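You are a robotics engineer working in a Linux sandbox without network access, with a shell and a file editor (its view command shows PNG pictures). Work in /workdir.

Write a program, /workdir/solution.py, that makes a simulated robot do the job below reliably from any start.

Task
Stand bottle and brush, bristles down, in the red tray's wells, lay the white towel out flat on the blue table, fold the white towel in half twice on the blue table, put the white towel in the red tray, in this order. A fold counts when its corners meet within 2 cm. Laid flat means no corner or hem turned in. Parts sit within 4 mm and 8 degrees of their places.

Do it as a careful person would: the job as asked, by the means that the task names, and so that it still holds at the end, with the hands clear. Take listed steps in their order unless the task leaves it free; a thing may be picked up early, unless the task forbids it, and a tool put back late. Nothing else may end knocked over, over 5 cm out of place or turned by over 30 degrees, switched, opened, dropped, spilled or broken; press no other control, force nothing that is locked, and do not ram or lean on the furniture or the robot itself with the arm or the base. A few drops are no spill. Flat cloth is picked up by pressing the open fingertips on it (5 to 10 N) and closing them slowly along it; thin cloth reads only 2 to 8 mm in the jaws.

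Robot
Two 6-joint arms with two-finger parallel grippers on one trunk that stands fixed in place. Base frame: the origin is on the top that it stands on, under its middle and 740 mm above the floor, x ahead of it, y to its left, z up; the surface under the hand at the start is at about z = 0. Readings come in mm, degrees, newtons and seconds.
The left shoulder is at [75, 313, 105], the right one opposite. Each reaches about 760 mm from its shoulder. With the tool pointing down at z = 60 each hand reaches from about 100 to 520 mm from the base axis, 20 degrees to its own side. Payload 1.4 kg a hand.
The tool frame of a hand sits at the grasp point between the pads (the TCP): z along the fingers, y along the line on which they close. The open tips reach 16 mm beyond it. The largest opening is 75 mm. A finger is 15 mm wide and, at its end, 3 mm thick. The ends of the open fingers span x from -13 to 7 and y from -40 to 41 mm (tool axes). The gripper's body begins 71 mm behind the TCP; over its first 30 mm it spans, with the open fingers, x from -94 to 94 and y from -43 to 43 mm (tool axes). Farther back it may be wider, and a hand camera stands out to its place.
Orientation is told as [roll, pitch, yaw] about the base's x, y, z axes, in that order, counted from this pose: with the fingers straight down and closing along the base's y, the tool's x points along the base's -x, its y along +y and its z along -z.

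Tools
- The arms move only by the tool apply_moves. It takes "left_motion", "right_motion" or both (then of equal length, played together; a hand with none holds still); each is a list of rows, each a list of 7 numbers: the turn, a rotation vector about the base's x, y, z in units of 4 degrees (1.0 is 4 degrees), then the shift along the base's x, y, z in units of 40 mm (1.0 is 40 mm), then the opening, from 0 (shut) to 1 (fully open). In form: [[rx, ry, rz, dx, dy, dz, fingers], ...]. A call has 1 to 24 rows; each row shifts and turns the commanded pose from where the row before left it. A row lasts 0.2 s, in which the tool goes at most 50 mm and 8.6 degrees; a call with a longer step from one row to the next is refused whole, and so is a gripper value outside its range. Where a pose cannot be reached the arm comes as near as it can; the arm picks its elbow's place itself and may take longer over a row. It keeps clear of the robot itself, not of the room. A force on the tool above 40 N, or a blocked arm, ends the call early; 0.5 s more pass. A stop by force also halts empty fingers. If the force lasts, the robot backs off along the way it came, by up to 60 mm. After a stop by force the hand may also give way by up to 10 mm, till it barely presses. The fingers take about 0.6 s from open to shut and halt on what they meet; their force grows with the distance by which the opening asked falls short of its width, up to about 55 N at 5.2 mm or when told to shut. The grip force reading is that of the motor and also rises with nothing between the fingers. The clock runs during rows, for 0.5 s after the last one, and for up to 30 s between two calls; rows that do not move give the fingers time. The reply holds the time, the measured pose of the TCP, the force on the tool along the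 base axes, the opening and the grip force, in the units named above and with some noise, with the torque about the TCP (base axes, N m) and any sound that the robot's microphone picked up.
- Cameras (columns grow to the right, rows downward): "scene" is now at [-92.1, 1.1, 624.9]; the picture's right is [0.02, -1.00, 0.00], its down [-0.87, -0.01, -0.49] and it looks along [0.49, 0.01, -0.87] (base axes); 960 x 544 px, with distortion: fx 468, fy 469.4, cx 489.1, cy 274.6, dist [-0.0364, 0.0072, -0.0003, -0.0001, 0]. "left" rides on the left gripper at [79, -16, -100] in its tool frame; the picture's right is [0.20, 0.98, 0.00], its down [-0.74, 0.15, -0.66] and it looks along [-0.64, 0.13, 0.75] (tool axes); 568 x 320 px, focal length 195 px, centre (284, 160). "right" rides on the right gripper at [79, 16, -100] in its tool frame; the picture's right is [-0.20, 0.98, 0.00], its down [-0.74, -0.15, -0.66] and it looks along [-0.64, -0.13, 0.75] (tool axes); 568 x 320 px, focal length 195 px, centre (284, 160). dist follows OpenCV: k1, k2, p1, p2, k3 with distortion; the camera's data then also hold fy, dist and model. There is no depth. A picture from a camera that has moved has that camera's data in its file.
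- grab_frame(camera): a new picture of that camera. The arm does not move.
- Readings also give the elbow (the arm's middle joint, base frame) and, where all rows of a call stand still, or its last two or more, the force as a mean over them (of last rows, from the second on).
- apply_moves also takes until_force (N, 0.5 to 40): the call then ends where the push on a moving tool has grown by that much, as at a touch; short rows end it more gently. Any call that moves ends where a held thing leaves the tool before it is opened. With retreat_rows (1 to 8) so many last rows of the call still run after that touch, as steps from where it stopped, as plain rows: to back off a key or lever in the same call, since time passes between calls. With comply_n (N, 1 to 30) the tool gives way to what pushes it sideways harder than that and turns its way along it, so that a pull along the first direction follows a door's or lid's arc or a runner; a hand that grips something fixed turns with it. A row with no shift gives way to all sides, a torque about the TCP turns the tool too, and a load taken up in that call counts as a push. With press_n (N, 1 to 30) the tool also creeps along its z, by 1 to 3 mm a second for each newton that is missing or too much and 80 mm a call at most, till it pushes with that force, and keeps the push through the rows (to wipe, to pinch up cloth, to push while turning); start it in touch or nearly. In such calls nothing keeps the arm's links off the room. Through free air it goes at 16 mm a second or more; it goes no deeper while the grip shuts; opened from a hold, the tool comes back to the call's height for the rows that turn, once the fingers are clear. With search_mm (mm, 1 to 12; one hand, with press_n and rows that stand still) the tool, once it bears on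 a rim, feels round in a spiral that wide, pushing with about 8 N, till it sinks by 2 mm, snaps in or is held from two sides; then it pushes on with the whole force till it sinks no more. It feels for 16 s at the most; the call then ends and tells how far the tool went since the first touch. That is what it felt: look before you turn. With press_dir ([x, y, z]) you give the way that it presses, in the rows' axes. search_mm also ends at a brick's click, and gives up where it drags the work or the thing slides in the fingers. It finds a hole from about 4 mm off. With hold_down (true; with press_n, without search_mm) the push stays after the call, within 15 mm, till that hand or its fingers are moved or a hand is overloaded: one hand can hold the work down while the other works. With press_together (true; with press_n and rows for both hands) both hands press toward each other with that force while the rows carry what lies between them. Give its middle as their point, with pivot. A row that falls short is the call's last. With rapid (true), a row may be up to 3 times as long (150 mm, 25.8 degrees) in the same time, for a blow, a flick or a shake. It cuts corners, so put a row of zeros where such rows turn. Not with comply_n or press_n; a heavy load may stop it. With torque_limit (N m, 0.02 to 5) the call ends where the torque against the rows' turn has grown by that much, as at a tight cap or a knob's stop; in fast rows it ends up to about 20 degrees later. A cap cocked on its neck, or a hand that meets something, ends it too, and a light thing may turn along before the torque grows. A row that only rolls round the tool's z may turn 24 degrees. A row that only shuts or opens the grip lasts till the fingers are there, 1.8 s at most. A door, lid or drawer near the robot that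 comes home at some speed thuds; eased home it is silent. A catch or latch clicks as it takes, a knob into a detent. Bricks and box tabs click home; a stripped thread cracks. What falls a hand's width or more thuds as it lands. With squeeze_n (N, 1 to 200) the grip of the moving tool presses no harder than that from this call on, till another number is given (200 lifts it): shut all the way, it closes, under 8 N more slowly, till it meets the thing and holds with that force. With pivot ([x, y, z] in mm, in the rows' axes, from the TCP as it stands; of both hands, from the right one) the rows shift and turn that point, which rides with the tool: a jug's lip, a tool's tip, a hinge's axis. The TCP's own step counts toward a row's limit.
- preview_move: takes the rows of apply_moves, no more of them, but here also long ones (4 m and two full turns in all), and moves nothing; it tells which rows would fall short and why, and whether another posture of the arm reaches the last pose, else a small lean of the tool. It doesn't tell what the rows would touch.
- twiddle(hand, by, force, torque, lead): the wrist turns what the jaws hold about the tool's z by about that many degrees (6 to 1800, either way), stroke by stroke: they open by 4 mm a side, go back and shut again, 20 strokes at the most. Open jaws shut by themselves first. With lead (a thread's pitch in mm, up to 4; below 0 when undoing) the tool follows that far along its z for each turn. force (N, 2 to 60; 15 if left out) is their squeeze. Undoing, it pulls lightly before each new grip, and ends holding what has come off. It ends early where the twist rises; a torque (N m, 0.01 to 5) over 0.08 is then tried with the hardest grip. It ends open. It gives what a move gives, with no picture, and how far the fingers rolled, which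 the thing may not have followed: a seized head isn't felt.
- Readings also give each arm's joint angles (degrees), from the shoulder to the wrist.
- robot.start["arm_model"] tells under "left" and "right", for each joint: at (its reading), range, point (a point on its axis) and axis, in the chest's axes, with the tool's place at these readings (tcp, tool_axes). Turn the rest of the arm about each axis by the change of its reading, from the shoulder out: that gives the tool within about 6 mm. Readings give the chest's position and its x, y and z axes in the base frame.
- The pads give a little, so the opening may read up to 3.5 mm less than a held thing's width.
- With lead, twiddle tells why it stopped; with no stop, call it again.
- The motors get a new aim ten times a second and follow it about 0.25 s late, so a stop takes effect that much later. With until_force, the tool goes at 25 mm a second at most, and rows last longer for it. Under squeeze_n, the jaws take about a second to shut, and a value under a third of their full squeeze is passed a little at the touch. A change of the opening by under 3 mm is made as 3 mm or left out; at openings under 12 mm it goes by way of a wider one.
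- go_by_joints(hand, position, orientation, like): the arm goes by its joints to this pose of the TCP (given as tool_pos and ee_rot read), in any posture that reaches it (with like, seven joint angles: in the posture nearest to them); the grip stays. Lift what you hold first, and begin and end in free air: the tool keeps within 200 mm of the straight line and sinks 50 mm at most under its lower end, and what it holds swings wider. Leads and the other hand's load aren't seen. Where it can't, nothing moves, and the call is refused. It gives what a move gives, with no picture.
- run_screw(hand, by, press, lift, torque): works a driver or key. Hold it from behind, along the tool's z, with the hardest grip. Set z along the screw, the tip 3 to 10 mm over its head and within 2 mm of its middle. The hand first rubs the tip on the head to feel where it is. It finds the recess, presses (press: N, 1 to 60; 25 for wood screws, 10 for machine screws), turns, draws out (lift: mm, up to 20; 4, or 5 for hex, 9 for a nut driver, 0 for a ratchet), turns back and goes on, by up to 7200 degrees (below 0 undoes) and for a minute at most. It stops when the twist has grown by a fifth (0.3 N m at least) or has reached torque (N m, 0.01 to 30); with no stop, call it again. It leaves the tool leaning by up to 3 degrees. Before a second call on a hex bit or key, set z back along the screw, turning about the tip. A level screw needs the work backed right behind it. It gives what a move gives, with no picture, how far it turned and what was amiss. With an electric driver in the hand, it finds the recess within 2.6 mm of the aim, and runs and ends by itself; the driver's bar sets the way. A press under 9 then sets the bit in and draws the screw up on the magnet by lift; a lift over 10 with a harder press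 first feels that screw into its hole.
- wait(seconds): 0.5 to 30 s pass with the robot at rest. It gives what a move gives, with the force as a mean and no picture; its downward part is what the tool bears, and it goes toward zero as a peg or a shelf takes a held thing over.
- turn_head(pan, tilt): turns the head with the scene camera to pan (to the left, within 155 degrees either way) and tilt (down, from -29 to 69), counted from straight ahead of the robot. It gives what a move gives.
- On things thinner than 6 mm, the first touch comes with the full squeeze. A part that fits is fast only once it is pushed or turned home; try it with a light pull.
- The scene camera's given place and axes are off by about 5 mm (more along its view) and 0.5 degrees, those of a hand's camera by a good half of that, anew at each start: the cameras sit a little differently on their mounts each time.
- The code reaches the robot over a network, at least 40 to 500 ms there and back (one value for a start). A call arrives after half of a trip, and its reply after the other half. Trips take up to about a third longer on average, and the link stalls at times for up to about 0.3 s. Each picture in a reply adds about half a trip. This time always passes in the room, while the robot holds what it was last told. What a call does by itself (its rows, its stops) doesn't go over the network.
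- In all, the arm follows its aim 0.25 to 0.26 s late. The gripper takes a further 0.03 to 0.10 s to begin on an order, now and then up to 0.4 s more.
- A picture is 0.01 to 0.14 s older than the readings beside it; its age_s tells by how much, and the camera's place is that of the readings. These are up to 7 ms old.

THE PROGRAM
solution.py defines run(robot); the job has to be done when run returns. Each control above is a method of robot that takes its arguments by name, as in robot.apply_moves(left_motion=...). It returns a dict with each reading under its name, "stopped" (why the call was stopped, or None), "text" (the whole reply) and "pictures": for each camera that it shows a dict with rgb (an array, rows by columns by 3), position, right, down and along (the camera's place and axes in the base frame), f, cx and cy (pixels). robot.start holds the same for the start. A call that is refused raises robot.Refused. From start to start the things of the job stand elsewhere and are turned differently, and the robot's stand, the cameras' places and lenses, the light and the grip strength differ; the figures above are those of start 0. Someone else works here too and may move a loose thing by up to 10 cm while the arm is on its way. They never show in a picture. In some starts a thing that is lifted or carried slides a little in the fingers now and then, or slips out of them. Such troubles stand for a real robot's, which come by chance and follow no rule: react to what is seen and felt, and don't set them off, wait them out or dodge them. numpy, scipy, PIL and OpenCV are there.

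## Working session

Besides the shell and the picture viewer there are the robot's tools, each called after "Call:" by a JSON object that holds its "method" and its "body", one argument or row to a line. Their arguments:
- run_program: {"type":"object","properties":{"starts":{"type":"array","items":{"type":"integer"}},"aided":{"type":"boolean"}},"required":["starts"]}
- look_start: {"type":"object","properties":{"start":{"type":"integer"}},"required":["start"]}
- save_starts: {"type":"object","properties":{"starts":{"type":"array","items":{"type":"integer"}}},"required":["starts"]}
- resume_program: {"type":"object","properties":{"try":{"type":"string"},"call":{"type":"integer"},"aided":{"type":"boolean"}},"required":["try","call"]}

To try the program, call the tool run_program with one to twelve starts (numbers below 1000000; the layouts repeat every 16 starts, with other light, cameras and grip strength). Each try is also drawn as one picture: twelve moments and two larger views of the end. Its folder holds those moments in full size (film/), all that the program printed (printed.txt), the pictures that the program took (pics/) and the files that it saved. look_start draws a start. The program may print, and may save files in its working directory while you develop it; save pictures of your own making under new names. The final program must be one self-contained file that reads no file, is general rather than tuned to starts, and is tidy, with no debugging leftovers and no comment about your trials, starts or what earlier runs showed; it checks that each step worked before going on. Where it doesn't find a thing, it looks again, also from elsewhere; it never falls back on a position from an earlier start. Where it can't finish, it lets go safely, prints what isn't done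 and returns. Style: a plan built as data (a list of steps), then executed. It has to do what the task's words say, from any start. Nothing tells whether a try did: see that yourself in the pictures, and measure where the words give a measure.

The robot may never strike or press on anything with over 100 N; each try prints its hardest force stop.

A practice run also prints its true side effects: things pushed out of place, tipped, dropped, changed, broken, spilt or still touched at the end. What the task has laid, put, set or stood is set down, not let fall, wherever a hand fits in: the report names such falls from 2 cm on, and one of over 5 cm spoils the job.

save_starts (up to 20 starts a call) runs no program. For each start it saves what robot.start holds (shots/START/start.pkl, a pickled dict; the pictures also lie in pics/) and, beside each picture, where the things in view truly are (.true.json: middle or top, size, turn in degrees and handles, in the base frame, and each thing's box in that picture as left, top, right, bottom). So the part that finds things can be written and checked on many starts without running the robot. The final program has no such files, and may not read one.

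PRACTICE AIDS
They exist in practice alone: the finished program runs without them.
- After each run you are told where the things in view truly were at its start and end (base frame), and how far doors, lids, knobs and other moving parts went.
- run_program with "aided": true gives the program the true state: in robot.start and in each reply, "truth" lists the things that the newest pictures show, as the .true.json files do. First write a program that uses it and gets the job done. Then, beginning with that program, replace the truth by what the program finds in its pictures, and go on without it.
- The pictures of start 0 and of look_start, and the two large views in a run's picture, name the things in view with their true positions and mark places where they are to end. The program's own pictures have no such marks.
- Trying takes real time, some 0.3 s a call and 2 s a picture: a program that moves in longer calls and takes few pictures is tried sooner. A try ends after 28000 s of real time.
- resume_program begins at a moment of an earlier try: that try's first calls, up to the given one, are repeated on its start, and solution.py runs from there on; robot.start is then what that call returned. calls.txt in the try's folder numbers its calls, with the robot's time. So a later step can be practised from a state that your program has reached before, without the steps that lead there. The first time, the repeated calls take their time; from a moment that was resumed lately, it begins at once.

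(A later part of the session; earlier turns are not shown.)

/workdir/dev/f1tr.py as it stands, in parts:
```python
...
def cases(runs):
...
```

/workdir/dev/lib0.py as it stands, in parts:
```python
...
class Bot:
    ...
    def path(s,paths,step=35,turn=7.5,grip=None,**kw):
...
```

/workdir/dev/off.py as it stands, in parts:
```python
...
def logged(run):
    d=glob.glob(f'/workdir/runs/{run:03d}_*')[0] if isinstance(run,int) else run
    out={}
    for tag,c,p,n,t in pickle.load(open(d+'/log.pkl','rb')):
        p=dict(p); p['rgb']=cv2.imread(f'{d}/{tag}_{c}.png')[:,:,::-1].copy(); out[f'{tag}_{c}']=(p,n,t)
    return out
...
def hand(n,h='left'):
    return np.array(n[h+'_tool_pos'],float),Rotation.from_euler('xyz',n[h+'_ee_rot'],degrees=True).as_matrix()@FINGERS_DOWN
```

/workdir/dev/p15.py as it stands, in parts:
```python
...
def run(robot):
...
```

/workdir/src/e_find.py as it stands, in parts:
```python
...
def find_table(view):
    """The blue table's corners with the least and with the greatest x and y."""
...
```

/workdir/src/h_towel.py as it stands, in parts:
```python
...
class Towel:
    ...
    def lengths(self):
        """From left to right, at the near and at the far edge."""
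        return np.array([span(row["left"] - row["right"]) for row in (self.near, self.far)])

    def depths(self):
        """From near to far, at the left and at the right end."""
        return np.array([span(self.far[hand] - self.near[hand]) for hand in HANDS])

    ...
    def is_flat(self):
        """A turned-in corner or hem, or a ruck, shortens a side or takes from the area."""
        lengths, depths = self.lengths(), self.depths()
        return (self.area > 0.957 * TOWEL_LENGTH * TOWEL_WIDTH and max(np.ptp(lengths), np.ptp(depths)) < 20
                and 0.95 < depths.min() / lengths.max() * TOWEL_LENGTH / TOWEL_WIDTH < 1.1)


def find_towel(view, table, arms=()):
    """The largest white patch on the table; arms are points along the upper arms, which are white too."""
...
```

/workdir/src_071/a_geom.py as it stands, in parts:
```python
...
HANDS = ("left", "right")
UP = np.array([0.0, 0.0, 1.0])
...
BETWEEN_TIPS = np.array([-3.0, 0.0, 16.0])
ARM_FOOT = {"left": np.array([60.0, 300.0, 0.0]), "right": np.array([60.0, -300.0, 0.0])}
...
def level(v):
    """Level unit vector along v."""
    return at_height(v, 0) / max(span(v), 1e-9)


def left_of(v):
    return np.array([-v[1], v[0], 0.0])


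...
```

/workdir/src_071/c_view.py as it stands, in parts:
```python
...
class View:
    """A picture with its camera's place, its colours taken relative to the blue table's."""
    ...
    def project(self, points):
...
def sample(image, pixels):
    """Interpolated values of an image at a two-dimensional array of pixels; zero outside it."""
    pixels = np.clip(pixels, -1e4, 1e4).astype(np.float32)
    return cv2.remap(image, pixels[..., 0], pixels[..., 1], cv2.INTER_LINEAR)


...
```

```bash
cd /workdir && for r in 075 076 077 078; do echo == $r; cat runs/${r}_start145/printed.txt | cut -c1-200; done
```

```text
== 075
first [[-4, -2], [-15, -11], [-5, -2]]
grip [[0, 1], [-1, 2], [0, 2]] tail [65, -645] z [3, 9, 13, 24] o 9.0
pre [[-1, 1], [-1, 2], [1, 2]] tail [55, -301] z [3, 9, 13, 24] o 8.9
(-80, 135, 30) [[0, 1], [-1, 2], [3, -3]] tail [62, -212] z [3, 9, 10, 23] o 8.9
(-60, 126, 30) [[-1, -2], [-1, 5], [3, -2]] tail [63, -196] z [3, 9, 12, 28] o 8.9
(-40, 117, 30) [[2, 0], [2, 6], [9, 7]] tail [60, -177] z [22, 36, 41, 57] o 8.9
(-20, 108, 30) [[1, 2], [-1, 4], [7, 6]] tail [53, -149] z [28, 36, 47, 54] o 8.9
(-7, 97, 25) [[0, 2], [0, 7], [8, 5]] tail [54, -149] z [21, 30, 40, 43] o 8.9
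(7, 86, 20) [[1, 2], [2, 8], [9, 6]] tail [54, -146] z [7, 13, 22, 29] o 8.9
(20, 75, 15) [[1, 2], [1, 7], [9, 6]] tail [55, -134] z [7, 13, 18, 27] o 8.9
(31, 60, 8) [[1, 3], [1, 9], [9, 7]] tail [54, -126] z [7, 13, 18, 27] o 8.9
(42, 46, 0) [[1, 4], [1, 11], [9, 9]] tail [53, -122] z [7, 13, 18, 27] o 8.9
end [[1, 4], [1, 10], [9, 9]] tail [53, -122] z [7, 13, 18, 27] o 35.9
== 076
first [[-4, -2], [-15, -11], [-5, -2]]
grip [[-1, 1], [-1, 1], [1, 2]] tail [65, -645] z [3, 9, 13, 24] o 8.9
pre [[0, 1], [-1, 2], [2, 2]] tail [56, -306] z [3, 9, 13, 24] o 8.9
(-80, 135, 30) [[-1, 1], [-1, 3], [3, -2]] tail [63, -215] z [3, 9, 11, 23] o 8.9
(-55, 134, 30) [[0, -1], [0, 5], [4, -4]] tail [60, -184] z [3, 11, 14, 34] o 8.9
(-25, 132, 30) [[1, 1], [2, 8], [10, 6]] tail [54, -146] z [7, 13, 25, 31] o 8.9
(-7, 129, 28) [[1, 1], [2, 6], [10, 5]] tail [55, -137] z [7, 13, 18, 27] o 8.9
(12, 125, 25) [[1, 1], [2, 7], [10, 5]] tail [55, -121] z [7, 13, 18, 27] o 8.9
(22, 105, 18) [[1, 2], [2, 8], [10, 6]] tail [54, -117] z [7, 13, 18, 27] o 8.9
(32, 85, 12) [[1, 1], [2, 8], [10, 6]] tail [54, -116] z [7, 13, 18, 27] o 8.9
(37, 65, 6) [[1, 1], [2, 8], [10, 6]] tail [54, -116] z [7, 13, 18, 27] o 8.9
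(42, 46, 0) [[1, 2], [2, 9], [10, 7]] tail [54, -116] z [7, 13, 18, 27] o 8.9
end [[1, 2], [2, 9], [10, 7]] tail [54, -116] z [7, 13, 18, 27] o 35.9
== 077
first [[-4, -2], [-15, -11], [-5, -2]]
grip [[0, 1], [-1, 2], [1, 3]] tail [65, -645] z [3, 9, 13, 24] o 8.8
pre [[0, 1], [-1, 3], [2, 2]] tail [56, -302] z [3, 9, 13, 24] o 8.8
(-80, 135, 10) [[0, -1], [1, 3], [5, -5]] tail [59, -206] z [3, 9, 10, 23] o 8.8
(-55, 134, 5) [[2, -1], [4, 7], [10, 8]] tail [63, -145] z [7, 14, 34, 47] o 8.8
(-25, 132, 0) [[1, -1], [3, 2], [12, -2]] tail [63, -127] z [7, 12, 17, 25] o 8.8
(-7, 129, 0) [[1, -1], [4, 2], [12, -2]] tail [62, -109] z [7, 12, 17, 25] o 8.8
(12, 125, 0) [[1, -1], [4, 2], [12, -2]] tail [61, -95] z [7, 12, 17, 26] o 8.8
(22, 105, 0) [[1, -1], [4, 2], [12, -1]] tail [61, -95] z [7, 12, 17, 26] o 8.8
(32, 85, 0) [[1, -1], [4, 3], [12, -1]] tail [61, -95] z [7, 12, 17, 26] o 8.8
(37, 65, 0) [[1, -1], [4, 3], [12, -1]] tail [61, -95] z [7, 12, 17, 26] o 8.8
(42, 46, 0) [[1, -1], [4, 3], [12, -1]] tail [61, -95] z [7, 12, 17, 26] o 8.8
end [[1, -1], [4, 3], [11, -1]] tail [61, -95] z [7, 12, 17, 26] o 35.8
== 078
first [[-4, -2], [-15, -11], [-5, -2]]
grip [[-1, 1], [-1, 2], [1, 4]] tail [65, -645] z [3, 9, 13, 24] o 8.8
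pre [[0, 1], [-1, 3], [1, 5]] tail [61, -612] z [3, 9, 13, 25] o 8.8
(-250, 70, 55) [[0, 1], [0, 2], [2, 4]] tail [63, -422] z [3, 9, 13, 25] o 8.8
(-170, 72, 52) [[0, 1], [-1, 2], [2, 4]] tail [62, -340] z [3, 9, 13, 25] o 8.8
(-120, 72, 50) [[0, 1], [0, 2], [2, 4]] tail [58, -292] z [3, 9, 13, 25] o 8.8
(-80, 72, 48) [[0, 1], [0, 5], [3, 6]] tail [52, -243] z [3, 10, 13, 23] o 8.8
(-50, 72, 40) [[-1, 1], [-1, 9], [4, 6]] tail [49, -213] z [3, 9, 13, 27] o 8.7
(-20, 72, 30) [[1, 9], [1, 17], [10, 19]] tail [50, -164] z [52, 56, 68, 71] o 8.7
(10, 70, 20) [[0, 2], [0, 11], [9, 9]] tail [51, -149] z [17, 22, 34, 37] o 8.7
(35, 66, 10) [[0, 5], [0, 11], [9, 10]] tail [54, -124] z [7, 13, 18, 27] o 8.7
(58, 60, 0) [[1, 5], [1, 10], [10, 10]] tail [55, -96] z [7, 13, 18, 27] o 8.7
(50, 46, 0) [[1, 5], [1, 10], [10, 10]] tail [55, -96] z [7, 13, 18, 27] o 8.7
end [[1, 5], [1, 10], [10, 10]] tail [55, -96] z [7, 13, 18, 27] o 35.7
```

```bash
cd /workdir && python3 dev/f1hem.py 069 070 071 073 2>&1 | tail -40; cat dev/mc.py
```

```text
left 22 e -0.5 5.2 valid [1.  1.  1.  1.  1.  0.9 0.4 0.1]
   22 {'dd': 0.29, '1': 3.24} res 5.2
   22 {'h0': -1.1, '1': 16.28} res 4.1
   22 {'h1': -1.04, '1': 16.8} res 4.1
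   22 {'h2': -1.08, '1': 18.69} res 4.2
   22 {'h3': -1.05, '1': 19.36} res 4.4
   21 {'h4': -0.82, '1': 15.52} res 4.5
   19 {'h5': -0.44, '1': 7.56} res 4.4
   8 {'h6': 0.33, '1': -10.6} res 4.3
   22 {'h3': -1.06, 'lean': -0.05, '1': 20.3} res 4.4
   22 {'h3': -0.94, 'op': 12.16, '1': -10.24} res 3.9
   22 {'h3': -1.24, 'z': -0.57, '1': 34.3} res 4.2
   22 {'h3': -1.17, 'dd': -0.73, '1': 12.36} res 4.3
   21 {'h2': -2.37, 'h4': 1.55, '1': 10.98} res 4.0
   22 {'h3': -1.19, 'op': 13.76, 'lean': -0.11, 'z': -0.74, '1': 7.83} res 3.5
right 22 e -1.3 2.9 valid [0.  0.  0.8 1.  1.  1.  1.  1. ]
   22 {'dd': -0.4, '1': -5.53} res 2.9
   18 {'h2': -0.1, '1': 0.31} res 2.8
   22 {'h3': -0.05, '1': -0.53} res 2.9
   22 {'h4': -0.07, '1': -0.14} res 2.9
   22 {'h5': -0.05, '1': -0.54} res 2.9
   22 {'h6': -0.07, '1': -0.04} res 2.9
   22 {'h7': -0.13, '1': 0.89} res 2.9
   22 {'h3': -0.03, 'lean': -1.26, '1': -0.26} res 2.8
   22 {'h3': 0.02, 'op': -5.78, '1': 11.66} res 2.7
   22 {'h3': 0.02, 'z': 0.99, '1': -20.64} res 2.5
   22 {'h3': -0.09, 'dd': -0.53, '1': -5.46} res 2.9
   18 {'h2': 0.41, 'h4': -0.5, '1': 0.67} res 2.8
   22 {'h3': 0.09, 'op': -6.33, 'lean': 5.03, 'z': 1.74, '1': -23.56} res 2.2
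import numpy as np,itertools
from scipy.optimize import minimize
rng=np.random.default_rng(0); N=20000; Z=rng.standard_t(6,(N,8,2))/1.22
def fail(b,Lx=7,Ly=4.7,mx=5.5,my=5.5,st=1,gain=-12,soft=True):
    R=Z[:,0]*[3.2,2.5]+[b[0],b[1]]; L=Z[:,1]*[Lx,Ly]+[b[2],gain-b[1]]; M=Z[:,2]*[mx,my]+b[3:5]
    c=np.stack([-R/2,R/2,M+L/2,M-L/2],1)
    s=np.stack([0*R,Z[:,3]*[1.8,2]+[-1,-2],Z[:,4]*[2.5,2.5]+Z[:,5]*[2.3,1.5]+[2,2],Z[:,4]*[2.5,2.5]+Z[:,6]*[2.5,2.5]+[5.5,1.5]],1)*st
    S=[np.max([np.hypot(*(q[:,i]-q[:,j]).T) for i,j in itertools.combinations(range(4),2)],0) for q in (c,c+s)]
    m=np.maximum(*S)
    return np.mean(1/(1+np.exp(-(m-20)/.5))) if soft else (m>20).mean()
print('now',fail(np.array([-1.3,-3.5,-1.5,-4.7,-2.2]),soft=False))
for kw in [{},dict(Lx=5),dict(mx=3.5),dict(my=3.5),dict(mx=3.5,my=3.5),dict(Ly=3),dict(st=.5),dict(gain=-6),dict(Lx=5,my=3.5),dict(Lx=5,mx=3.5,my=3.5),dict(Lx=5,mx=3.5,my=3.5,Ly=3.5)]:
    r=minimize(lambda b:fail(b,**kw),np.array([0,-5,2,-2,-1.]),method='Powell',options=dict(xtol=.1,ftol=1e-3))
    print(kw,r.x.round(1),round(fail(r.x,soft=False,**kw),3))
```

```bash
cd /workdir && cat > dev/f1hem2.py <<'E'
exec(open('/workdir/dev/off.py').read())
sys.path.insert(0,'/workdir/dev'); import f1tr
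def cloth_beyond(view, start, way):
    steps = np.arange(-8, 45, 0.5)
    points = start + steps[:, None, None] * way + np.arange(-4.5, 5)[:, None] * left_of(way)
    bare = np.mean(sample(view.red - view.blue, view.project(points)) < 0.25, 1) > 0.5
    return steps[bare].min() if bare.any() else np.nan
R=[]
for c in f1tr.cases(sys.argv[1:]):
    H=c['h']
    if H!='left': continue
    try: p,n,t=logged(c['d'])[c['tag']+'_'+H]
    except Exception: continue
    v=View(p); pos,rot=hand(n,H); tips=pos+rot@BETWEEN_TIPS
    ahead=level(rot[:,1])
    h=[cloth_beyond(v,tips-16*UP+s*left_of(ahead),ahead) for s in (20,16,12,8,0)]
    R.append([c['e'][0],c['op'],c['dd'][0],*h]); print(c['run'],c['s'],np.round(R[-1],1), round(tips[2],1), c['n'])
R=np.array(R)
for k in range(3,8):
    for xs in ([k],[k,1]):
        A=np.c_[R[:,xs],np.ones(len(R))]; ok=np.isfinite(A).all(1); w=np.linalg.lstsq(A[ok],R[ok,0],rcond=None)[0]; print(xs,ok.sum(),w.round(2),np.std(R[ok,0]-A[ok]@w).round(1), 'h mean',R[ok,k].mean().round(1))
E
python3 dev/f1hem2.py 066 067 068 069 070 071 073; ls runs | sed 's/_start.*//' | uniq -c | tail -22
```

```text
071 140 [  0.   2. -12.  16.  16.  17.  18.  18.] 25.9 1
071 141 [ 10.   2. -11.  10.  10.  10.  12.  14.] 29.5 1
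071 142 [  1.   3. -13.  20.  20.  20.  20.  21.] 25.1 2
071 143 [  0.   2. -13.  14.  14.  15.  16.  18.] 26.2 1
071 144 [  4.   2. -14.  16.  16.  16.  16.  18.] 26.2 1
071 145 [-10.   2. -13.  18.  18.  18.  19.  20.] 27.8 2
071 146 [ -1.   2. -13.  16.  17.  18.  18.  20.] 25.9 1
071 147 [ -2.   2. -12.  20.  22.  22.  22.  24.] 25.0 1
071 148 [ -6.   2. -13.  18.  18.  18.  19.  20.] 28.0 2
071 149 [ -6.   2. -10.  14.  14.  15.  16.  16.] 32.1 1
071 150 [  3.   2. -11.  13.  14.  14.  14.  16.] 28.8 1
071 151 [ -2.   2. -13.  20.  21.  21.  22.  22.] 35.0 1
073 153 [  0.   2. -13.  16.  16.  16.  17.  18.] 22.1 1
073 154 [  0.   2. -13.  16.  17.  18.  18.  18.] 28.2 1
073 155 [  4.   2. -13.  16.  16.  16.  16.  18.] 33.4 1
073 156 [  2.   2. -13.  12.  13.  14.  14.  14.] 34.1 1
073 157 [  8.   2. -12.   9.  10.  10.  12.  14.] 25.6 1
073 159 [  4.   2. -13.  17.  18.  20.  20.  22.] 21.9 1
073 160 [  4.   2. -13.  16.  17.  17.  17.  18.] 28.0 1
073 161 [ -9.   2. -16.  20.  20.  21.  22.  23.] 24.3 1
073 162 [ -5.   2. -11.  15.  16.  16.  18.  18.] 30.8 1
073 163 [ -9.   2. -10.  18.  19.  19.  20.  20.] 26.9 1
[3] 22 [-1. 16.] 4.2 h mean 15.8
[3, 1] 22 [ -1.  12. -13.] 3.6 h mean 15.8
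[4] 22 [-1. 17.] 4.1 h mean 16.4
[4, 1] 22 [ -1.  12. -11.] 3.6 h mean 16.4
[5] 22 [-1. 17.] 4.1 h mean 16.9
[5, 1] 22 [ -1.  12. -11.] 3.6 h mean 16.9
[6] 22 [-1. 20.] 4.1 h mean 17.6
[6, 1] 22 [-1. 12. -8.] 3.6 h mean 17.6
[7] 22 [-1. 19.] 4.4 h mean 18.7
[7, 1] 22 [-1. 12. -9.] 3.9 h mean 18.7
      1 057
      1 058
      1 059
      1 060
      1 061
      1 062
      1 063
      1 064
      1 065
      1 066
      1 067
      1 068
      1 069
      1 070
     12 071
     12 072
     12 073
      1 074
      1 075
      1 076
      1 077
      1 078
```

```bash
cd /workdir && cat runs/073_start152/printed.txt | cut -c1-200; grep -v "seat\|straddle\|tray fit" runs/073_start152/notes.txt | cut -c1-230 | sed -n 20,140p
```

```text
lay the towel out flat: the towel is not in the fingers
lay the towel out flat: the towel's second corner could not be taken
lay the towel out flat: the towel's second corner could not be taken
lay the towel out flat: the towel is not to be seen
lay the towel out flat: the towel is not to be seen
lay the towel out flat: the towel is not to be seen
lay the towel out flat: the towel is not to be seen
lay the towel out flat: the towel is not to be seen
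lay the towel out flat: the towel is not to be seen
lay the towel out flat: the towel is not to be seen
lay the towel out flat: the towel is not to be seen
lay the towel out flat: the towel is not to be seen
lay the towel out flat: the towel is not to be seen
lay the towel out flat: the towel is not to be seen
lay the towel out flat: the towel is not to be seen
lay the towel out flat: the towel is not to be seen
lay the towel out flat: the towel is not to be seen
lay the towel out flat: the towel is not to be seen
Not done: lay the towel out flat; fold the towel in half; draw the folded towel in line with the tray; fold the towel in half again; put the towel in the tray
  72.1 look 008 left  [482.0, 248.0, 53.0] yaw 1.0 tilt 0
  72.1 quarter [1.36, 1.01]
  77.7 look 009 left  [482.0, 248.0, 53.0] yaw 1.0 tilt 0
  87.1 look 010 left  [306.0, 227.0, 98.0] yaw -88.0 tilt 1
  90.8 look 011 left  [311.0, 228.0, 83.0] yaw -88.0 tilt 1
  98.3 sunk 24.89999999999999
  98.3 tray shift [0.4 3.2 0. ]
 101.9 CHECK stand the brush in its well
 109.3 look 012 scene  [310.0, 231.0, 57.0] yaw -88.0 tilt 0
 109.3 in well brush [1.8 1.9 0.8] 0.6
 109.3 STEP flatten_towel
 109.3 look 013 scene  [[329, -391, 9], [418, -111, 18], [119, -232, 3], [197, -511, 3]] top 42.0 open 0.66
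 119.0 look 014 scene  [[329, -391, 9], [418, -111, 18], [119, -232, 3], [197, -511, 3]] top 42.0 open 0.66
 119.0 still there 0.0
 119.0 look 015 right  [[329, -391, 9], [418, -111, 18], [119, -232, 3], [197, -511, 3]] top 42.0 open 0.66
 119.0 hand sees right [ 437.7 -121.7    0. ] [-6.1  6.9  0. ] -8 0.99
 129.8 pressed R [389.9, -130.4, 21.3] [-9.7, -1.6, 9.0] F[0.8, -0.4, 6.6] o49.9 g0.1 
 136.7 pinched R [390.1, -151.3, 23.7] [-10.0, 0.0, 8.9] F[-1.7, 0.4, 0.5] o2.6 g40.4 
 145.9 look 016 scene  [[463, -350, 9], [579, -395, 66], [238, -182, 19], [221, -387, 3]] top 66.0 open 0.57
 156.5 look 017 left  [[463, -350, 9], [579, -396, 67], [238, -182, 19], [221, -387, 3]] top 67.0 open 0.57
 156.5 hand sees left [ 276.  -159.1    0. ] [-6.9  4.2  0. ] -2 0.98
 167.2 pressed L [277.3, -165.7, 30.6] [-21.6, -11.7, -18.4] F[1.9, -2.6, 6.6] o50.2 g0.1 
 173.6 pinched L [271.5, -186.7, 31.1] [-22.2, -12.2, -18.9] F[-2.7, 5.9, 0.3] o4.5 g54.7 
 188.1 laid L [452.3, -151.0, 58.0] [26.1, -27.1, -97.3] F[-0.5, -0.6, 1.3] o4.5 g55.4 R [505.8, -513.9, 44.2] [7.4, -3.4, -91.2] F[-7.2, 5.5, -1.3] o2.6 g39.2 
 192.7 CHECK lay the towel out flat
 201.5 look 018 scene  [[224, -511, 3], [519, -544, 3], [551, -130, 3], [293, -111, 3]] top 30.0 open 0.94
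 201.5 flat [410.5 420.3] [262.2 302.4] False 0.951
 201.5 STEP flatten_towel
 201.5 look 019 scene  [[224, -511, 3], [519, -544, 3], [551, -130, 3], [293, -111, 3]] top 30.0 open 0.94
 216.3 look 020 scene  [[224, -511, 3], [519, -544, 3], [551, -130, 3], [293, -111, 3]] top 30.0 open 0.94
 216.3 still there 0.0
 223.3 slide L [324.3, -146.6, 26.4] [14.8, -8.6, -120.4] F[1.6, -4.3, 4.7] o16.3 g0.0 R [260.0, -493.1, 20.3] [-0.3, -0.6, -44.6] F[0.2, -0.6, 6.5] o16.3 g0.0 
 226.1 slid L [239.6, -162.6, 27.2] [18.6, -9.0, -120.8] F[2.3, -4.1, 5.9] o16.0 g0.0 R [232.9, -518.1, 20.7] [1.0, -0.8, -44.8] F[3.2, 0.1, 8.0] o15.4 g0.1 
 226.1 ways [-101.8   -7.     0. ] [-35. -30.   0.]
 230.9 CHECK lay the towel out flat
 240.8 look 021 scene  [[197, -535, 3], [495, -547, 3], [493, -126, 3], [197, -134, 3]] top 7.0 open 1.0
 240.8 flat [403.8 424.8] [302.  303.7] False 1.011
 240.8 STEP flatten_towel
 240.8 look 022 scene  [[197, -535, 3], [495, -547, 3], [493, -126, 3], [197, -134, 3]] top 7.0 open 1.0
 252.7 look 023 scene  [[197, -535, 3], [495, -547, 3], [493, -126, 3], [197, -134, 3]] top 7.0 open 1.0
 252.7 still there 0.0
 252.7 look 024 left  [[197, -535, 3], [495, -547, 3], [493, -126, 3], [197, -134, 3]] top 7.0 open 1.0
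 252.7 hand sees left [ 202.  -140.1    0. ] [-4.9  2.2  0. ] -2 0.99
 261.6 pressed L [199.2, -149.0, 27.3] [12.6, -10.1, -92.3] F[0.4, -3.7, 6.8] o42.2 g0.0 
 267.8 pinched L [215.8, -147.1, 32.4] [12.9, -9.7, -92.3] F[-1.0, 3.5, -0.7] o1.0 g45.3 
 275.1 look 025 right  [[197, -535, 3], [495, -546, 3], [493, -125, 3], [218, -135, 19]] top 19.0 open 1.0
 275.1 hand sees right [ 203.  -543.8    0. ] [-4.   0.4  0. ] -6 0.89
 283.3 pressed R [203.8, -524.2, 24.0] [9.3, 0.3, -95.7] F[-1.1, -0.5, 7.3] o42.6 g0.1 
 289.6 pinched R [221.4, -520.8, 31.5] [9.4, 1.4, -95.7] F[-1.2, 1.2, -1.9] o3.5 g32.6 
 294.2 trouble L [335.0, -146.6, 312.9] [37.8, -45.3, -106.6] F[-1.0, 0.5, -1.6] o0.6 g45.2 R [338.8, -536.9, 325.9] [28.5, -23.0, -96.2] F[-0.3, 1.8, -1.9] o2.9 g55.3 
 317.1 CHECK lay the towel out flat
 325.6 look 026 scene  [[364, -553, 3], [343, -522, 3], [395, -104, 3], [438, -320, 4]] top 58.0 open 0.41
 325.6 flat [423.6 429.1] [ 39.9 139.1] False 0.396
 325.6 STEP flatten_towel
 325.6 look 027 scene  [[364, -553, 3], [343, -522, 3], [395, -104, 3], [438, -320, 4]] top 58.0 open 0.41
 336.3 look 028 scene  [[364, -553, 3], [343, -522, 3], [395, -104, 3], [438, -320, 4]] top 58.0 open 0.41
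 336.3 still there 0.0
 336.3 look 029 right  [[364, -553, 3], [343, -522, 3], [395, -104, 3], [438, -320, 4]] top 58.0 open 0.41
 336.3 hand sees right [ 403. -110.    0.] [-4.2 10.9  0. ] -10 0.97
 344.9 pressed R [373.1, -136.2, 25.4] [-10.0, -2.1, 35.9] F[0.6, 1.3, 7.7] o49.9 g0.1 
 351.4 pinched R [385.3, -151.7, 25.7] [-9.8, -1.6, 35.8] F[-3.5, -1.7, -0.3] o3.2 g13.4 
 358.9 look 030 scene  [[303, -430, 3], [316, -397, 3], [692, -283, -25], [552, -376, 4]] top 56.0 open 0.36
 373.7 CUT L [475.2, -270.0, 100.3] [0.5, -86.7, -76.5] F[1.6, 1.4, 3.1] o49.9 g0.1 stopped in row 3 (left hand): the force on the tool passed i
 375.4 look 031 left  [[303, -429, 3], [316, -396, 3], [693, -284, -24], [552, -377, 4]] top 56.0 open 0.37
 375.4 hand sees left [ 457. -258.    0.] [0. 0. 0.] 0 0.0
 388.4 look 032 scene  [[303, -429, 3], [316, -396, 3], [693, -284, -25], [552, -377, 4]] top 56.0 open 0.36
 403.7 CUT L [470.9, -271.1, 99.8] [-35.6, -86.2, -42.0] F[2.3, -0.5, 3.5] o49.9 g0.1 stopped in row 3 (left hand): the arm was blocked (hand on s
 405.5 look 033 left  [[303, -429, 3], [316, -396, 3], [693, -284, -25], [552, -377, 4]] top 56.0 open 0.37
 405.5 hand sees left [ 453.5 -259.9    0. ] [0. 0. 0.] 0 0.0
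 418.5 look 034 scene  [[303, -429, 3], [316, -396, 3], [693, -283, -25], [552, -377, 4]] top 55.0 open 0.36
 433.1 CUT L [459.0, -270.1, 89.4] [-28.2, -81.1, -48.7] F[1.4, -1.4, 2.4] o49.9 g0.0 stopped in row 2 (left hand): the force on the tool passed i
 434.6 look 035 left  [[303, -429, 3], [316, -396, 3], [692, -283, -26], [552, -377, 4]] top 55.0 open 0.36
 434.6 hand sees left [ 448. -261.    0.] [0. 0. 0.] -10 1.0
 439.0 CUT L [441.8, -282.3, 88.2] [49.2, -74.6, -124.9] F[-0.3, -0.5, 1.0] o49.9 g0.0 stopped in row 3 (left hand): the arm was blocked (hand on s
 444.4 CUT L [447.1, -270.0, 142.0] [133.8, -55.7, 154.8] F[-3.5, 5.6, 3.9] o49.9 g0.1 stopped in row 5 (left hand): the arm was blocked (hand on s
 450.4 CUT L [448.8, -289.8, 174.1] [140.8, -45.5, 148.7] F[1.4, -2.9, 0.7] o49.9 g0.1 stopped in row 22 (left hand): the arm was blocked (forearm 
 465.4 look 036 scene  [[303, -429, 3], [316, -396, 3], [692, -283, -27], [552, -377, 4]] top 54.0 open 0.37
 480.3 CUT L [463.8, -267.7, 90.3] [-30.7, -81.5, -46.2] F[2.1, -0.6, 1.9] o49.9 g0.1 stopped in row 2 (left hand): the arm was blocked (hand on s
 481.8 look 037 left  [[303, -429, 3], [316, -396, 3], [692, -282, -28], [552, -377, 4]] top 53.0 open 0.37
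 481.8 hand sees left [ 452.3 -258.9    0. ] [0. 0. 0.] 0 0.0
 495.0 look 038 scene  [[303, -429, 3], [316, -396, 3], [691, -282, -28], [552, -377, 4]] top 52.0 open 0.37
 509.9 CUT L [462.8, -266.1, 88.5] [-41.2, -79.7, -35.5] F[1.2, -0.2, 1.6] o49.9 g0.0 stopped in row 2 (left hand): the force on the tool passed i
 511.4 look 039 left  [[303, -429, 3], [316, -396, 3], [691, -282, -29], [552, -377, 4]] top 52.0 open 0.37
 511.4 hand sees left [ 454.8 -257.1    0. ] [0. 0. 0.] -4 1.0
 514.5 CUT L [457.9, -285.6, 83.0] [20.2, -76.3, -95.2] F[-0.1, 0.2, 0.7] o49.9 g0.0 stopped in row 4 (left hand): the arm was blocked (hand on s
 519.2 CUT L [463.7, -269.5, 125.0] [126.2, -74.5, 160.6] F[0.2, -0.1, 2.1] o49.9 g0.1 stopped in row 3 (left hand): the force on the tool passed i
 522.6 CUT L [454.1, -263.8, 144.3] [142.0, -60.1, 146.1] F[0.4, -2.1, -0.3] o49.9 g0.0 stopped in row 3 (left hand): the force on the tool changed 
 527.9 trouble L [454.9, -264.3, 177.0] [140.6, -61.8, 147.3] F[1.1, -1.7, -2.1] o49.9 g0.0 R [663.6, -277.0, 67.4] [22.0, -31.5, -35.1] F[0.7, -0.2, 1.1] o2.9 g11.8 
 534.6 CHECK lay the towel out flat
 543.9 look 040 scene  [[303, -429, 3], [316, -396, 3], [589, -256, -111], [556, -378, 3]] top 48.0 open 0.37
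 543.9 flat [106.4 154.9] [322.9 299.5] False 0.32
 543.9 STEP flatten_towel
 543.9 look 041 scene  [[303, -429, 3], [316, -396, 3], [589, -256, -111], [556, -378, 3]] top 48.0 open 0.37
 552.4 look 042 scene  [[303, -429, 3], [316, -396, 3], [589, -256, -111], [556, -378, 3]] top 48.0 open 0.37
 552.4 still there 0.0
 552.4 look 043 right  [[303, -429, 3], [316, -396, 3], [589, -256, -111], [556, -378, 3]] top 48.0 open 0.37
 552.4 hand sees right [ 603.2 -201.2    0. ] [-3.7  7.8  0. ] -10 0.96
 564.3 pressed R [555.1, -216.8, 22.6] [-11.9, -22.7, 12.8] F[2.7, 1.8, 8.2] o49.9 g0.1 
 571.3 pinched R [566.3, -234.9, 23.9] [-12.0, -23.9, 12.6] F[-4.6, -0.9, 1.4] o4.2 g53.1 
 578.3 look 044 scene  [[358, -331, 3], [393, -328, 3], [655, -461, -84], [560, -565, 4]] top 61.0 open 0.31
 582.1 look 045 scene  [[358, -331, 3], [393, -328, 3], [658, -460, -83], [560, -565, 4]] top 61.0 open 0.31
 586.0 look 046 scene  [[358, -331, 3], [394, -328, 3], [658, -460, -83], [560, -565, 4]] top 62.0 open 0.31
 589.9 look 047 scene  [[358, -331, 3], [394, -328, 3], [658, -460, -83], [560, -566, 4]] top 62.0 open 0.31
 593.8 look 048 scene  [[359, -331, 3], [394, -328, 3], [658, -461, -83], [560, -566, 4]] top 62.0 open 0.3
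 597.6 trouble L [47.0, 652.4, 542.0] [20.9, -88.8, 71.2] F[0.6, 0.3, 2.2] o49.9 g0.1 R [608.2, -506.6, 56.2] [6.7, -34.6, -30.0] F[-0.2, 1.5, -0.8] o4.2 g52.8 
 603.9 CHECK lay the towel out flat
 609.2 look 049 scene  [[829, -435, -737], [628, -510, -737], [559, -378, -737], [658, -201, -707]] top -682.0 open 0.42
 609.2 look 050 scene  [[829, -435, -737], [628, -510, -737], [559, -378, -737], [658, -201, -707]] top -682.0 open 0.42
 609.2 look 051 scene  [[829, -435, -737], [628, -510, -737], [559, -378, -737], [658, -201, -707]] top -682.0 open 0.42
 609.2 look 052 scene  [[829, -435, -737], [628, -510, -737], [559, -378, -737], [658, -201, -707]] top -682.0 open 0.42
 609.2 STEP flatten_towel
 609.2 look 053 scene  [[829, -435, -737], [628, -510, -737], [559, -378, -737], [658, -201, -707]] top -682.0 open 0.42
 609.2 look 054 scene  [[829, -435, -737], [628, -510, -737], [559, -378, -737], [658, -201, -707]] top -682.0 open 0.42
 609.2 look 055 scene  [[829, -435, -737], [628, -510, -737], [559, -378, -737], [658, -201, -707]] top -682.0 open 0.42
 609.2 look 056 scene  [[829, -435, -737], [628, -510, -737], [559, -378, -737], [658, -201, -707]] top -682.0 open 0.42
 609.2 trouble L [47.0, 652.3, 543.1] [22.7, -89.1, 69.5] F[0.5, 0.2, 0.6] o49.9 g0.1 R [28.8, -762.5, 194.2] [0.5, -25.6, -94.9] F[1.0, 6.7, -4.4] o50.2 g0.1 
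 609.2 CHECK lay the towel out flat
 609.2 look 057 scene  [[829, -435, -737], [628, -510, -737], [559, -378, -737], [658, -201, -707]] top -682.0 open 0.42
 609.2 look 058 scene  [[829, -435, -737], [628, -510, -737], [559, -378, -737], [658, -201, -707]] top -682.0 open 0.42
 609.2 look 059 scene  [[829, -435, -737], [628, -510, -737], [559, -378, -737], [658, -201, -707]] top -682.0 open 0.42
 609.2 look 060 scene  [[829, -435, -737], [628, -510, -737], [559, -378, -737], [658, -201, -707]] top -682.0 open 0.42
```

```bash
cd /workdir && cat dev/off.py; cat dev/dbg2.py | head -80; grep -h -B1 " flat \[" runs/0{4,5,6,7}*_start*/notes.txt | grep -v "^--" | paste - - | sed -E 's/ +/ /g' | cut -c1-230 | awk '{print}' | wc -l
```

```text
import sys,pickle,json,glob,os
NOTE=print
for f in sorted(os.path.basename(x)[:-3] for x in glob.glob('/workdir/src/[a-y]_*.py')):
    if os.path.exists(f'/workdir/src/{f}.py'): exec(open(f'/workdir/src/{f}.py').read())
np.set_printoptions(suppress=True, precision=1, linewidth=200)
def logged(run):
    d=glob.glob(f'/workdir/runs/{run:03d}_*')[0] if isinstance(run,int) else run
    out={}
    for tag,c,p,n,t in pickle.load(open(d+'/log.pkl','rb')):
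        p=dict(p); p['rgb']=cv2.imread(f'{d}/{tag}_{c}.png')[:,:,::-1].copy(); out[f'{tag}_{c}']=(p,n,t)
    return out
def shot(s):
    d=pickle.load(open(f'/workdir/shots/{s}/start.pkl','rb'))
    return d,json.load(open(f'/workdir/shots/{s}/pics/000_scene.true.json'))['things']
def save(ims,cols,path='/tmp/a.png'):
    ims=[np.clip(i if i.ndim==3 else np.dstack([i]*3),0,255).astype(np.uint8) for i in ims]
    H=max(i.shape[0] for i in ims); W=max(i.shape[1] for i in ims)
    S=np.zeros((H*((len(ims)+cols-1)//cols),W*cols,3),np.uint8)
    for k,i in enumerate(ims): S[k//cols*H:k//cols*H+i.shape[0],k%cols*W:k%cols*W+i.shape[1]]=i
    cv2.imwrite(path,S[:,:,::-1])
def overlay(view,items,box=None,k=2):
    im=cv2.resize(view.rgb,None,fx=k,fy=k,interpolation=cv2.INTER_CUBIC).copy()
    for shape,p,R in items:
        for q in (view.project(shape.edges(view,p,R)[0])+.5)*k-.5:
            if abs(q).max()<1e4: im[int(np.clip(round(q[1]),0,im.shape[0]-1)),int(np.clip(round(q[0]),0,im.shape[1]-1))]=(255,255,0)
    return im if box is None else im[box[1]*k:box[3]*k,box[0]*k:box[2]*k]
def tru(t,n):
    x=[q for q in t if n in q['name']]
    return x[-1] if x else None
def hand(n,h='left'):
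    return np.array(n[h+'_tool_pos'],float),Rotation.from_euler('xyz',n[h+'_ee_rot'],degrees=True).as_matrix()@FINGERS_DOWN

# ---- development hooks
import pickle as _pk, builtins as _bi
np.set_printoptions(suppress=True, precision=1, linewidth=200)
_LOG=[]; _F=[None]; _RIG=[None]
def NOTE(*a):
    if _F[0] is None: _F[0]=open('notes.txt','w')
    _bi.print(f"{_RIG[0].now['clock']:6.1f}",*a,file=_F[0],flush=True)
def SHOW(tag,hs=HANDS):
    n=_RIG[0].now
    NOTE(tag,*[f"{h[0].upper()} {n[h+'_tool_pos']} {n[h+'_ee_rot']} F{n[h+'_contact_force']} o{n[h+'_opening']} g{n[h+'_finger_force']}" for h in hs],(n['stopped'] or '')[:60],*[v for k,v in n.items() if 'reach' in k])
def _look(self,camera):
    r=self.robot.grab_frame(camera=camera); p=r['pictures'][camera]
    t=r.get('truth'); t=t if isinstance(t,list) or t is None else t['things']
    tag=f'{len(_LOG):03d}'
    cv2.imwrite(f'{tag}_{camera}.png',p['rgb'][:,:,::-1])
    q={k:v for k,v in p.items() if k!='rgb'}
    if camera in HANDS: q['position']=np.array(q['position'])+self.rig.rotation(camera) @ self.camera_offsets[camera]
    _LOG.append((tag,camera,q,{k:v for k,v in self.rig.now.items() if k not in('pictures','text')},t))
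    _pk.dump(_LOG,open('log.pkl','wb'))
    self.truth=t; o=''
    for x in t or []:
        if 'towel' in x['name'] and _WATCH[0]=='towel': o+=f" {np.array(x['own_corners']).astype(int).tolist()} top {x['top_z']} open {x['lies_open']}"
        elif _WATCH[0] in x['name']: o+=f" {x['centre']} yaw {x.get('yaw')} tilt {x.get('tilt')}"
    NOTE('look',tag,camera,o)
    return View(dict(q,rgb=p['rgb']))
_WATCH=['bottle']
Cell.look=_look
_init=Rig.__init__
VAR=[0]
def _init2(self,robot): _init(self,robot); _RIG[0]=self; VAR[0]=int(np.asarray(robot.start['pictures']['scene']['rgb'],np.int64).sum()%997 if 'scene' in robot.start.get('pictures',{}) else 0)
Rig.__init__=_init2
_play=Rig.play
def _play2(self,steps,**k):
    ok=_play(self,steps,**k)
    if not ok: SHOW('CUT',list(steps))
    return ok
Rig.play=_play2
def _truth_line(r):
    t=r.get('truth'); t=t if isinstance(t,list) or t is None else t['things']; o=''
    for x in t or []:
        if 'towel' in x['name'] and _WATCH[0]=='towel': o+=f" {np.array(x['own_corners']).astype(int).tolist()} top {x['top_z']}"
        elif _WATCH[0] in x['name']: o+=f" {x['centre']} yaw {x.get('yaw')} tilt {x.get('tilt')}"
        if x['name']=='red tray' and 'centre' in x: o+=f" tray {x['centre'][:2]}"
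    return o
_T=[None]
def _play3(self,steps,**k):
    ok=_play2(self,steps,**k); n=self.now
    if _T[0] is None: _T[0]=open('trace.txt','w')
    _bi.print(f"{n['clock']:6.1f}",*[f"{h[0].upper()} {n[h+'_tool_pos']} {n[h+'_ee_rot']} o{n[h+'_opening']}" for h in steps],'rows',len(next(iter(steps.values()))),k or '',_truth_line(n),file=_T[0],flush=True)
    return ok
Rig.play=_play3
151
```

```bash
cd /workdir && cat > dev/flatev.py <<'E'
exec(open('/workdir/dev/off.py').read())
import re,ast
NOTE=lambda *a:None
def blunt(t):
    out=[]
    for way in (1,-1):
        for side in (1,-1):
            d=way*t.ahead+side*t.left; i=int(np.argmax(t.outline@d)); run=lambda s:np.take(t.outline,i+s,0,mode='wrap')[...,:2]
            (a,b),(c,e)=((run(w*50),run(w*130)) for w in (1,-1))
            s=np.linalg.lstsq(np.c_[a-b,e-c],c-a,rcond=None)[0][0]
            out.append((a+s*(a-b)-run(0))@level(d)[:2])
    return np.array(out)
for d in sorted(glob.glob('/workdir/runs/0[4-7]*_start*')):
    try: N=open(d+'/notes.txt').read().split('\n'); L=logged(d)
    except Exception: continue
    table=None
    for i,l in enumerate(N):
        if ' flat [' in l and ' look ' in N[i-1] and '[[' in N[i-1]:
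            tag=N[i-1].split()[2]; p,n,t=L[tag+'_scene']; v=View(p)
            if table is None:
                k=[k for k in L if 'scene' in k][0]; table=find_table(View(L[k][0]))
            if table is None: continue
            arms=[q for h in HANDS for q in np.linspace(ARM_FOOT[h]+105*UP,n[h+'_elbow'],20)]
            T=find_towel(v,table,arms)
            if T is None: continue
            c=np.array(ast.literal_eval(re.search(r'(\[\[.*\]\])',N[i-1]).group(1)),float); top=N[i-1].split('top')[1].split()
            sides=[round(np.hypot(*(c[k]-c[(k+1)%4])[:2])) for k in range(4)]
            if T.area/420/295>.93: print(d[-12:],tag,'flat' if T.is_flat() else '----',round(T.area/420/295,3),'ptp',round(np.ptp(T.lengths())),round(np.ptp(T.depths())),'blunt',np.round(blunt(T)).astype(int),'| z',c[:,2].astype(int),'top',top[0],top[2],sides)
E
python3 dev/flatev.py > /tmp/flat.txt; wc -l /tmp/flat.txt; grep -c flat /tmp/flat.txt; grep -- "----" /tmp/flat.txt | cut -c1-170; echo; grep " flat " /tmp/flat.txt | awk '{ if ($0 !~ /top [0-9]\.0/) print }' | cut -c1-170
```

```text
132 /tmp/flat.txt
103
/043_start72 022 ---- 0.931 ptp 0 45 blunt [26 -1 21  5] | z [ 3  3 22  3] top 27.0 0.92 [299, 415, 230, 415]
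/044_start84 029 ---- 0.96 ptp 5 78 blunt [8 7 6 1] | z [ 7  6 11  8] top 25.0 0.97 [291, 416, 217, 346]
/044_start84 032 ---- 0.968 ptp 11 59 blunt [30  8  3  3] | z [ 7  6 11  8] top 24.0 0.98 [293, 416, 222, 349]
/044_start90 038 ---- 0.942 ptp 8 46 blunt [0 5 3 0] | z [ 7  3  7 10] top 20.0 0.97 [221, 409, 297, 414]
/044_start90 041 ---- 0.944 ptp 5 44 blunt [-1  9  4  6] | z [ 7  3  8 10] top 20.0 0.98 [224, 410, 297, 421]
047_start107 023 ---- 0.935 ptp 4 39 blunt [29  1  5  3] | z [3 3 5 3] top 28.0 0.96 [296, 415, 258, 418]
047_start109 023 ---- 0.949 ptp 2 29 blunt [4 3 4 5] | z [3 3 7 3] top 23.0 0.98 [299, 415, 267, 420]
047_start110 039 ---- 0.94 ptp 7 13 blunt [ 3 12 -3 10] | z [ 3 -8  4  3] top 8.0 1.0 [295, 410, 296, 421]
047_start110 042 ---- 0.951 ptp 3 2 blunt [5 3 3 5] | z [3 3 4 3] top 9.0 1.0 [295, 418, 296, 419]
047_start110 048 ---- 0.949 ptp 2 4 blunt [ 3  5  2 -1] | z [4 3 3 6] top 8.0 1.0 [294, 418, 297, 418]
047_start110 051 ---- 0.952 ptp 2 6 blunt [ 2  3  5 -3] | z [4 3 3 6] top 8.0 1.0 [296, 418, 297, 420]
047_start110 057 ---- 0.955 ptp 5 1 blunt [1 0 1 4] | z [3 4 3 3] top 7.0 1.0 [298, 417, 298, 421]
048_start114 026 ---- 0.982 ptp 23 2 blunt [ 4 -3  0  3] | z [3 5 4 3] top 8.0 0.99 [294, 400, 293, 422]
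048_start115 029 ---- 0.98 ptp 2 33 blunt [-1  9 -6 -5] | z [ 8 10  3  9] top 26.0 0.98 [291, 412, 252, 415]
048_start115 032 ---- 0.969 ptp 3 34 blunt [-2  7 -1 -3] | z [ 8 10  4  9] top 21.0 0.97 [292, 412, 234, 420]
048_start115 038 ---- 0.998 ptp 8 59 blunt [ 8  0 11  5] | z [3 3 0 3] top 18.0 0.99 [296, 412, 236, 376]
048_start115 041 ---- 0.999 ptp 3 49 blunt [ 4 -2  7  8] | z [3 3 6 3] top 20.0 0.99 [298, 419, 232, 378]
048_start118 045 ---- 0.988 ptp 39 24 blunt [ 2 12  1  5] | z [3 3 5 3] top 21.0 1.0 [272, 379, 292, 420]
049_start126 026 ---- 0.975 ptp 6 31 blunt [0 4 2 3] | z [  3   3 -17   3] top 8.0 1.0 [299, 409, 282, 420]
071_start143 025 ---- 0.96 ptp 0 24 blunt [3 2 0 4] | z [3 3 6 3] top 26.0 0.99 [239, 400, 295, 422]
071_start145 024 ---- 0.942 ptp 12 70 blunt [1 5 1 4] | z [ 3  3 12  3] top 31.0 0.89 [297, 403, 164, 422]
071_start148 029 ---- 0.966 ptp 8 76 blunt [8 1 3 1] | z [3 5 5 8] top 25.0 0.97 [298, 420, 209, 347]
071_start148 032 ---- 0.976 ptp 8 80 blunt [4 7 0 0] | z [3 6 6 8] top 25.0 0.97 [297, 417, 217, 354]
073_start152 018 ---- 0.951 ptp 10 40 blunt [11  1 -7  3] | z [3 3 3 3] top 30.0 0.94 [297, 415, 259, 406]
073_start152 021 ---- 1.011 ptp 21 2 blunt [ 2 -1 -3  6] | z [3 3 3 3] top 7.0 1.0 [298, 421, 296, 401]
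073_start154 026 ---- 0.999 ptp 4 30 blunt [  1   6   4 -11] | z [ 6  3  6 12] top 21.0 0.99 [237, 410, 295, 414]
073_start154 029 ---- 0.999 ptp 1 31 blunt [ -2   8   5 -11] | z [ 6  3  6 12] top 22.0 0.99 [236, 410, 296, 418]
073_start155 022 ---- 0.956 ptp 13 4 blunt [4 2 1 4] | z [3 3 7 3] top 10.0 1.0 [300, 406, 292, 421]
073_start160 021 ---- 0.955 ptp 6 5 blunt [ 2  1 -1  8] | z [3 4 4 3] top 10.0 1.0 [290, 411, 298, 422]

/043_start66 023 flat 0.991 ptp 16 2 blunt [ 1 -4 -1  3] | z [3 7 6 3] top 11.0 0.99 [296, 406, 292, 420]
/043_start71 021 flat 1.0 ptp 15 10 blunt [ 9  1 -1  6] | z [3 3 3 3] top 11.0 0.99 [300, 406, 291, 421]
/043_start73 021 flat 0.973 ptp 13 4 blunt [ 6 -1 -1  3] | z [3 3 3 3] top 12.0 0.99 [296, 409, 293, 421]
/043_start75 027 flat 1.006 ptp 3 3 blunt [ 0  5  1 -1] | z [ 8  4  7 11] top 11.0 1.0 [298, 422, 296, 419]
/043_start79 021 flat 1.002 ptp 10 4 blunt [3 5 1 2] | z [3 3 7 3] top 13.0 1.0 [296, 411, 290, 421]
/044_start81 024 flat 0.981 ptp 10 7 blunt [2 8 2 6] | z [3 3 3 3] top 11.0 1.0 [297, 409, 289, 421]
/044_start85 022 flat 0.984 ptp 14 8 blunt [ 5  5 -2  6] | z [3 3 3 3] top 10.0 1.0 [294, 407, 289, 422]
/044_start90 047 flat 0.987 ptp 11 7 blunt [ 2 -1  0  4] | z [3 0 7 3] top 10.0 1.0 [295, 413, 297, 422]
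/044_start95 022 flat 0.981 ptp 10 9 blunt [ 9  4 -2  3] | z [3 3 3 3] top 15.0 0.99 [295, 412, 286, 421]
047_start104 020 flat 1.027 ptp 10 9 blunt [4 1 1 5] | z [3 3 3 3] top 12.0 0.99 [298, 408, 292, 421]
048_start117 023 flat 0.983 ptp 12 9 blunt [ 4  2 -2  4] | z [ 3 10  3  3] top 10.0 0.99 [293, 405, 291, 422]
048_start123 042 flat 0.991 ptp 5 0 blunt [2 7 3 2] | z [ 3  3  7 14] top 14.0 1.0 [298, 420, 291, 420]
049_start113 035 flat 1.007 ptp 11 8 blunt [ 0 -3 -2  6] | z [3 5 3 3] top 10.0 1.0 [295, 406, 289, 421]
049_start123 021 flat 0.96 ptp 5 15 blunt [7 1 2 4] | z [3 3 3 3] top 15.0 1.0 [299, 415, 284, 420]
051_start201 023 flat 1.003 ptp 10 6 blunt [7 2 2 5] | z [3 3 3 3] top 10.0 1.0 [296, 412, 295, 421]
071_start150 021 flat 0.98 ptp 12 0 blunt [ 0 -3 -1  3] | z [3 3 4 3] top 10.0 0.99 [294, 407, 294, 421]
073_start155 025 flat 0.976 ptp 3 1 blunt [1 2 0 6] | z [3 3 6 3] top 10.0 1.0 [300, 416, 298, 421]
073_start156 019 flat 1.001 ptp 11 1 blunt [ 2  5 -2  3] | z [3 3 3 3] top 10.0 1.0 [296, 412, 293, 421]
073_start157 020 flat 0.995 ptp 11 2 blunt [2 4 1 5] | z [ 3  3 11  3] top 11.0 1.0 [297, 411, 294, 421]
073_start159 020 flat 0.97 ptp 11 7 blunt [8 3 0 3] | z [3 3 3 3] top 14.0 1.0 [286, 407, 294, 422]
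073_start159 023 flat 0.999 ptp 1 0 blunt [ 7 -1  2  2] | z [3 3 3 3] top 12.0 1.0 [297, 418, 296, 421]
073_start161 027 flat 0.964 ptp 9 6 blunt [1 0 1 4] | z [3 3 5 3] top 13.0 0.99 [295, 410, 287, 422]
```

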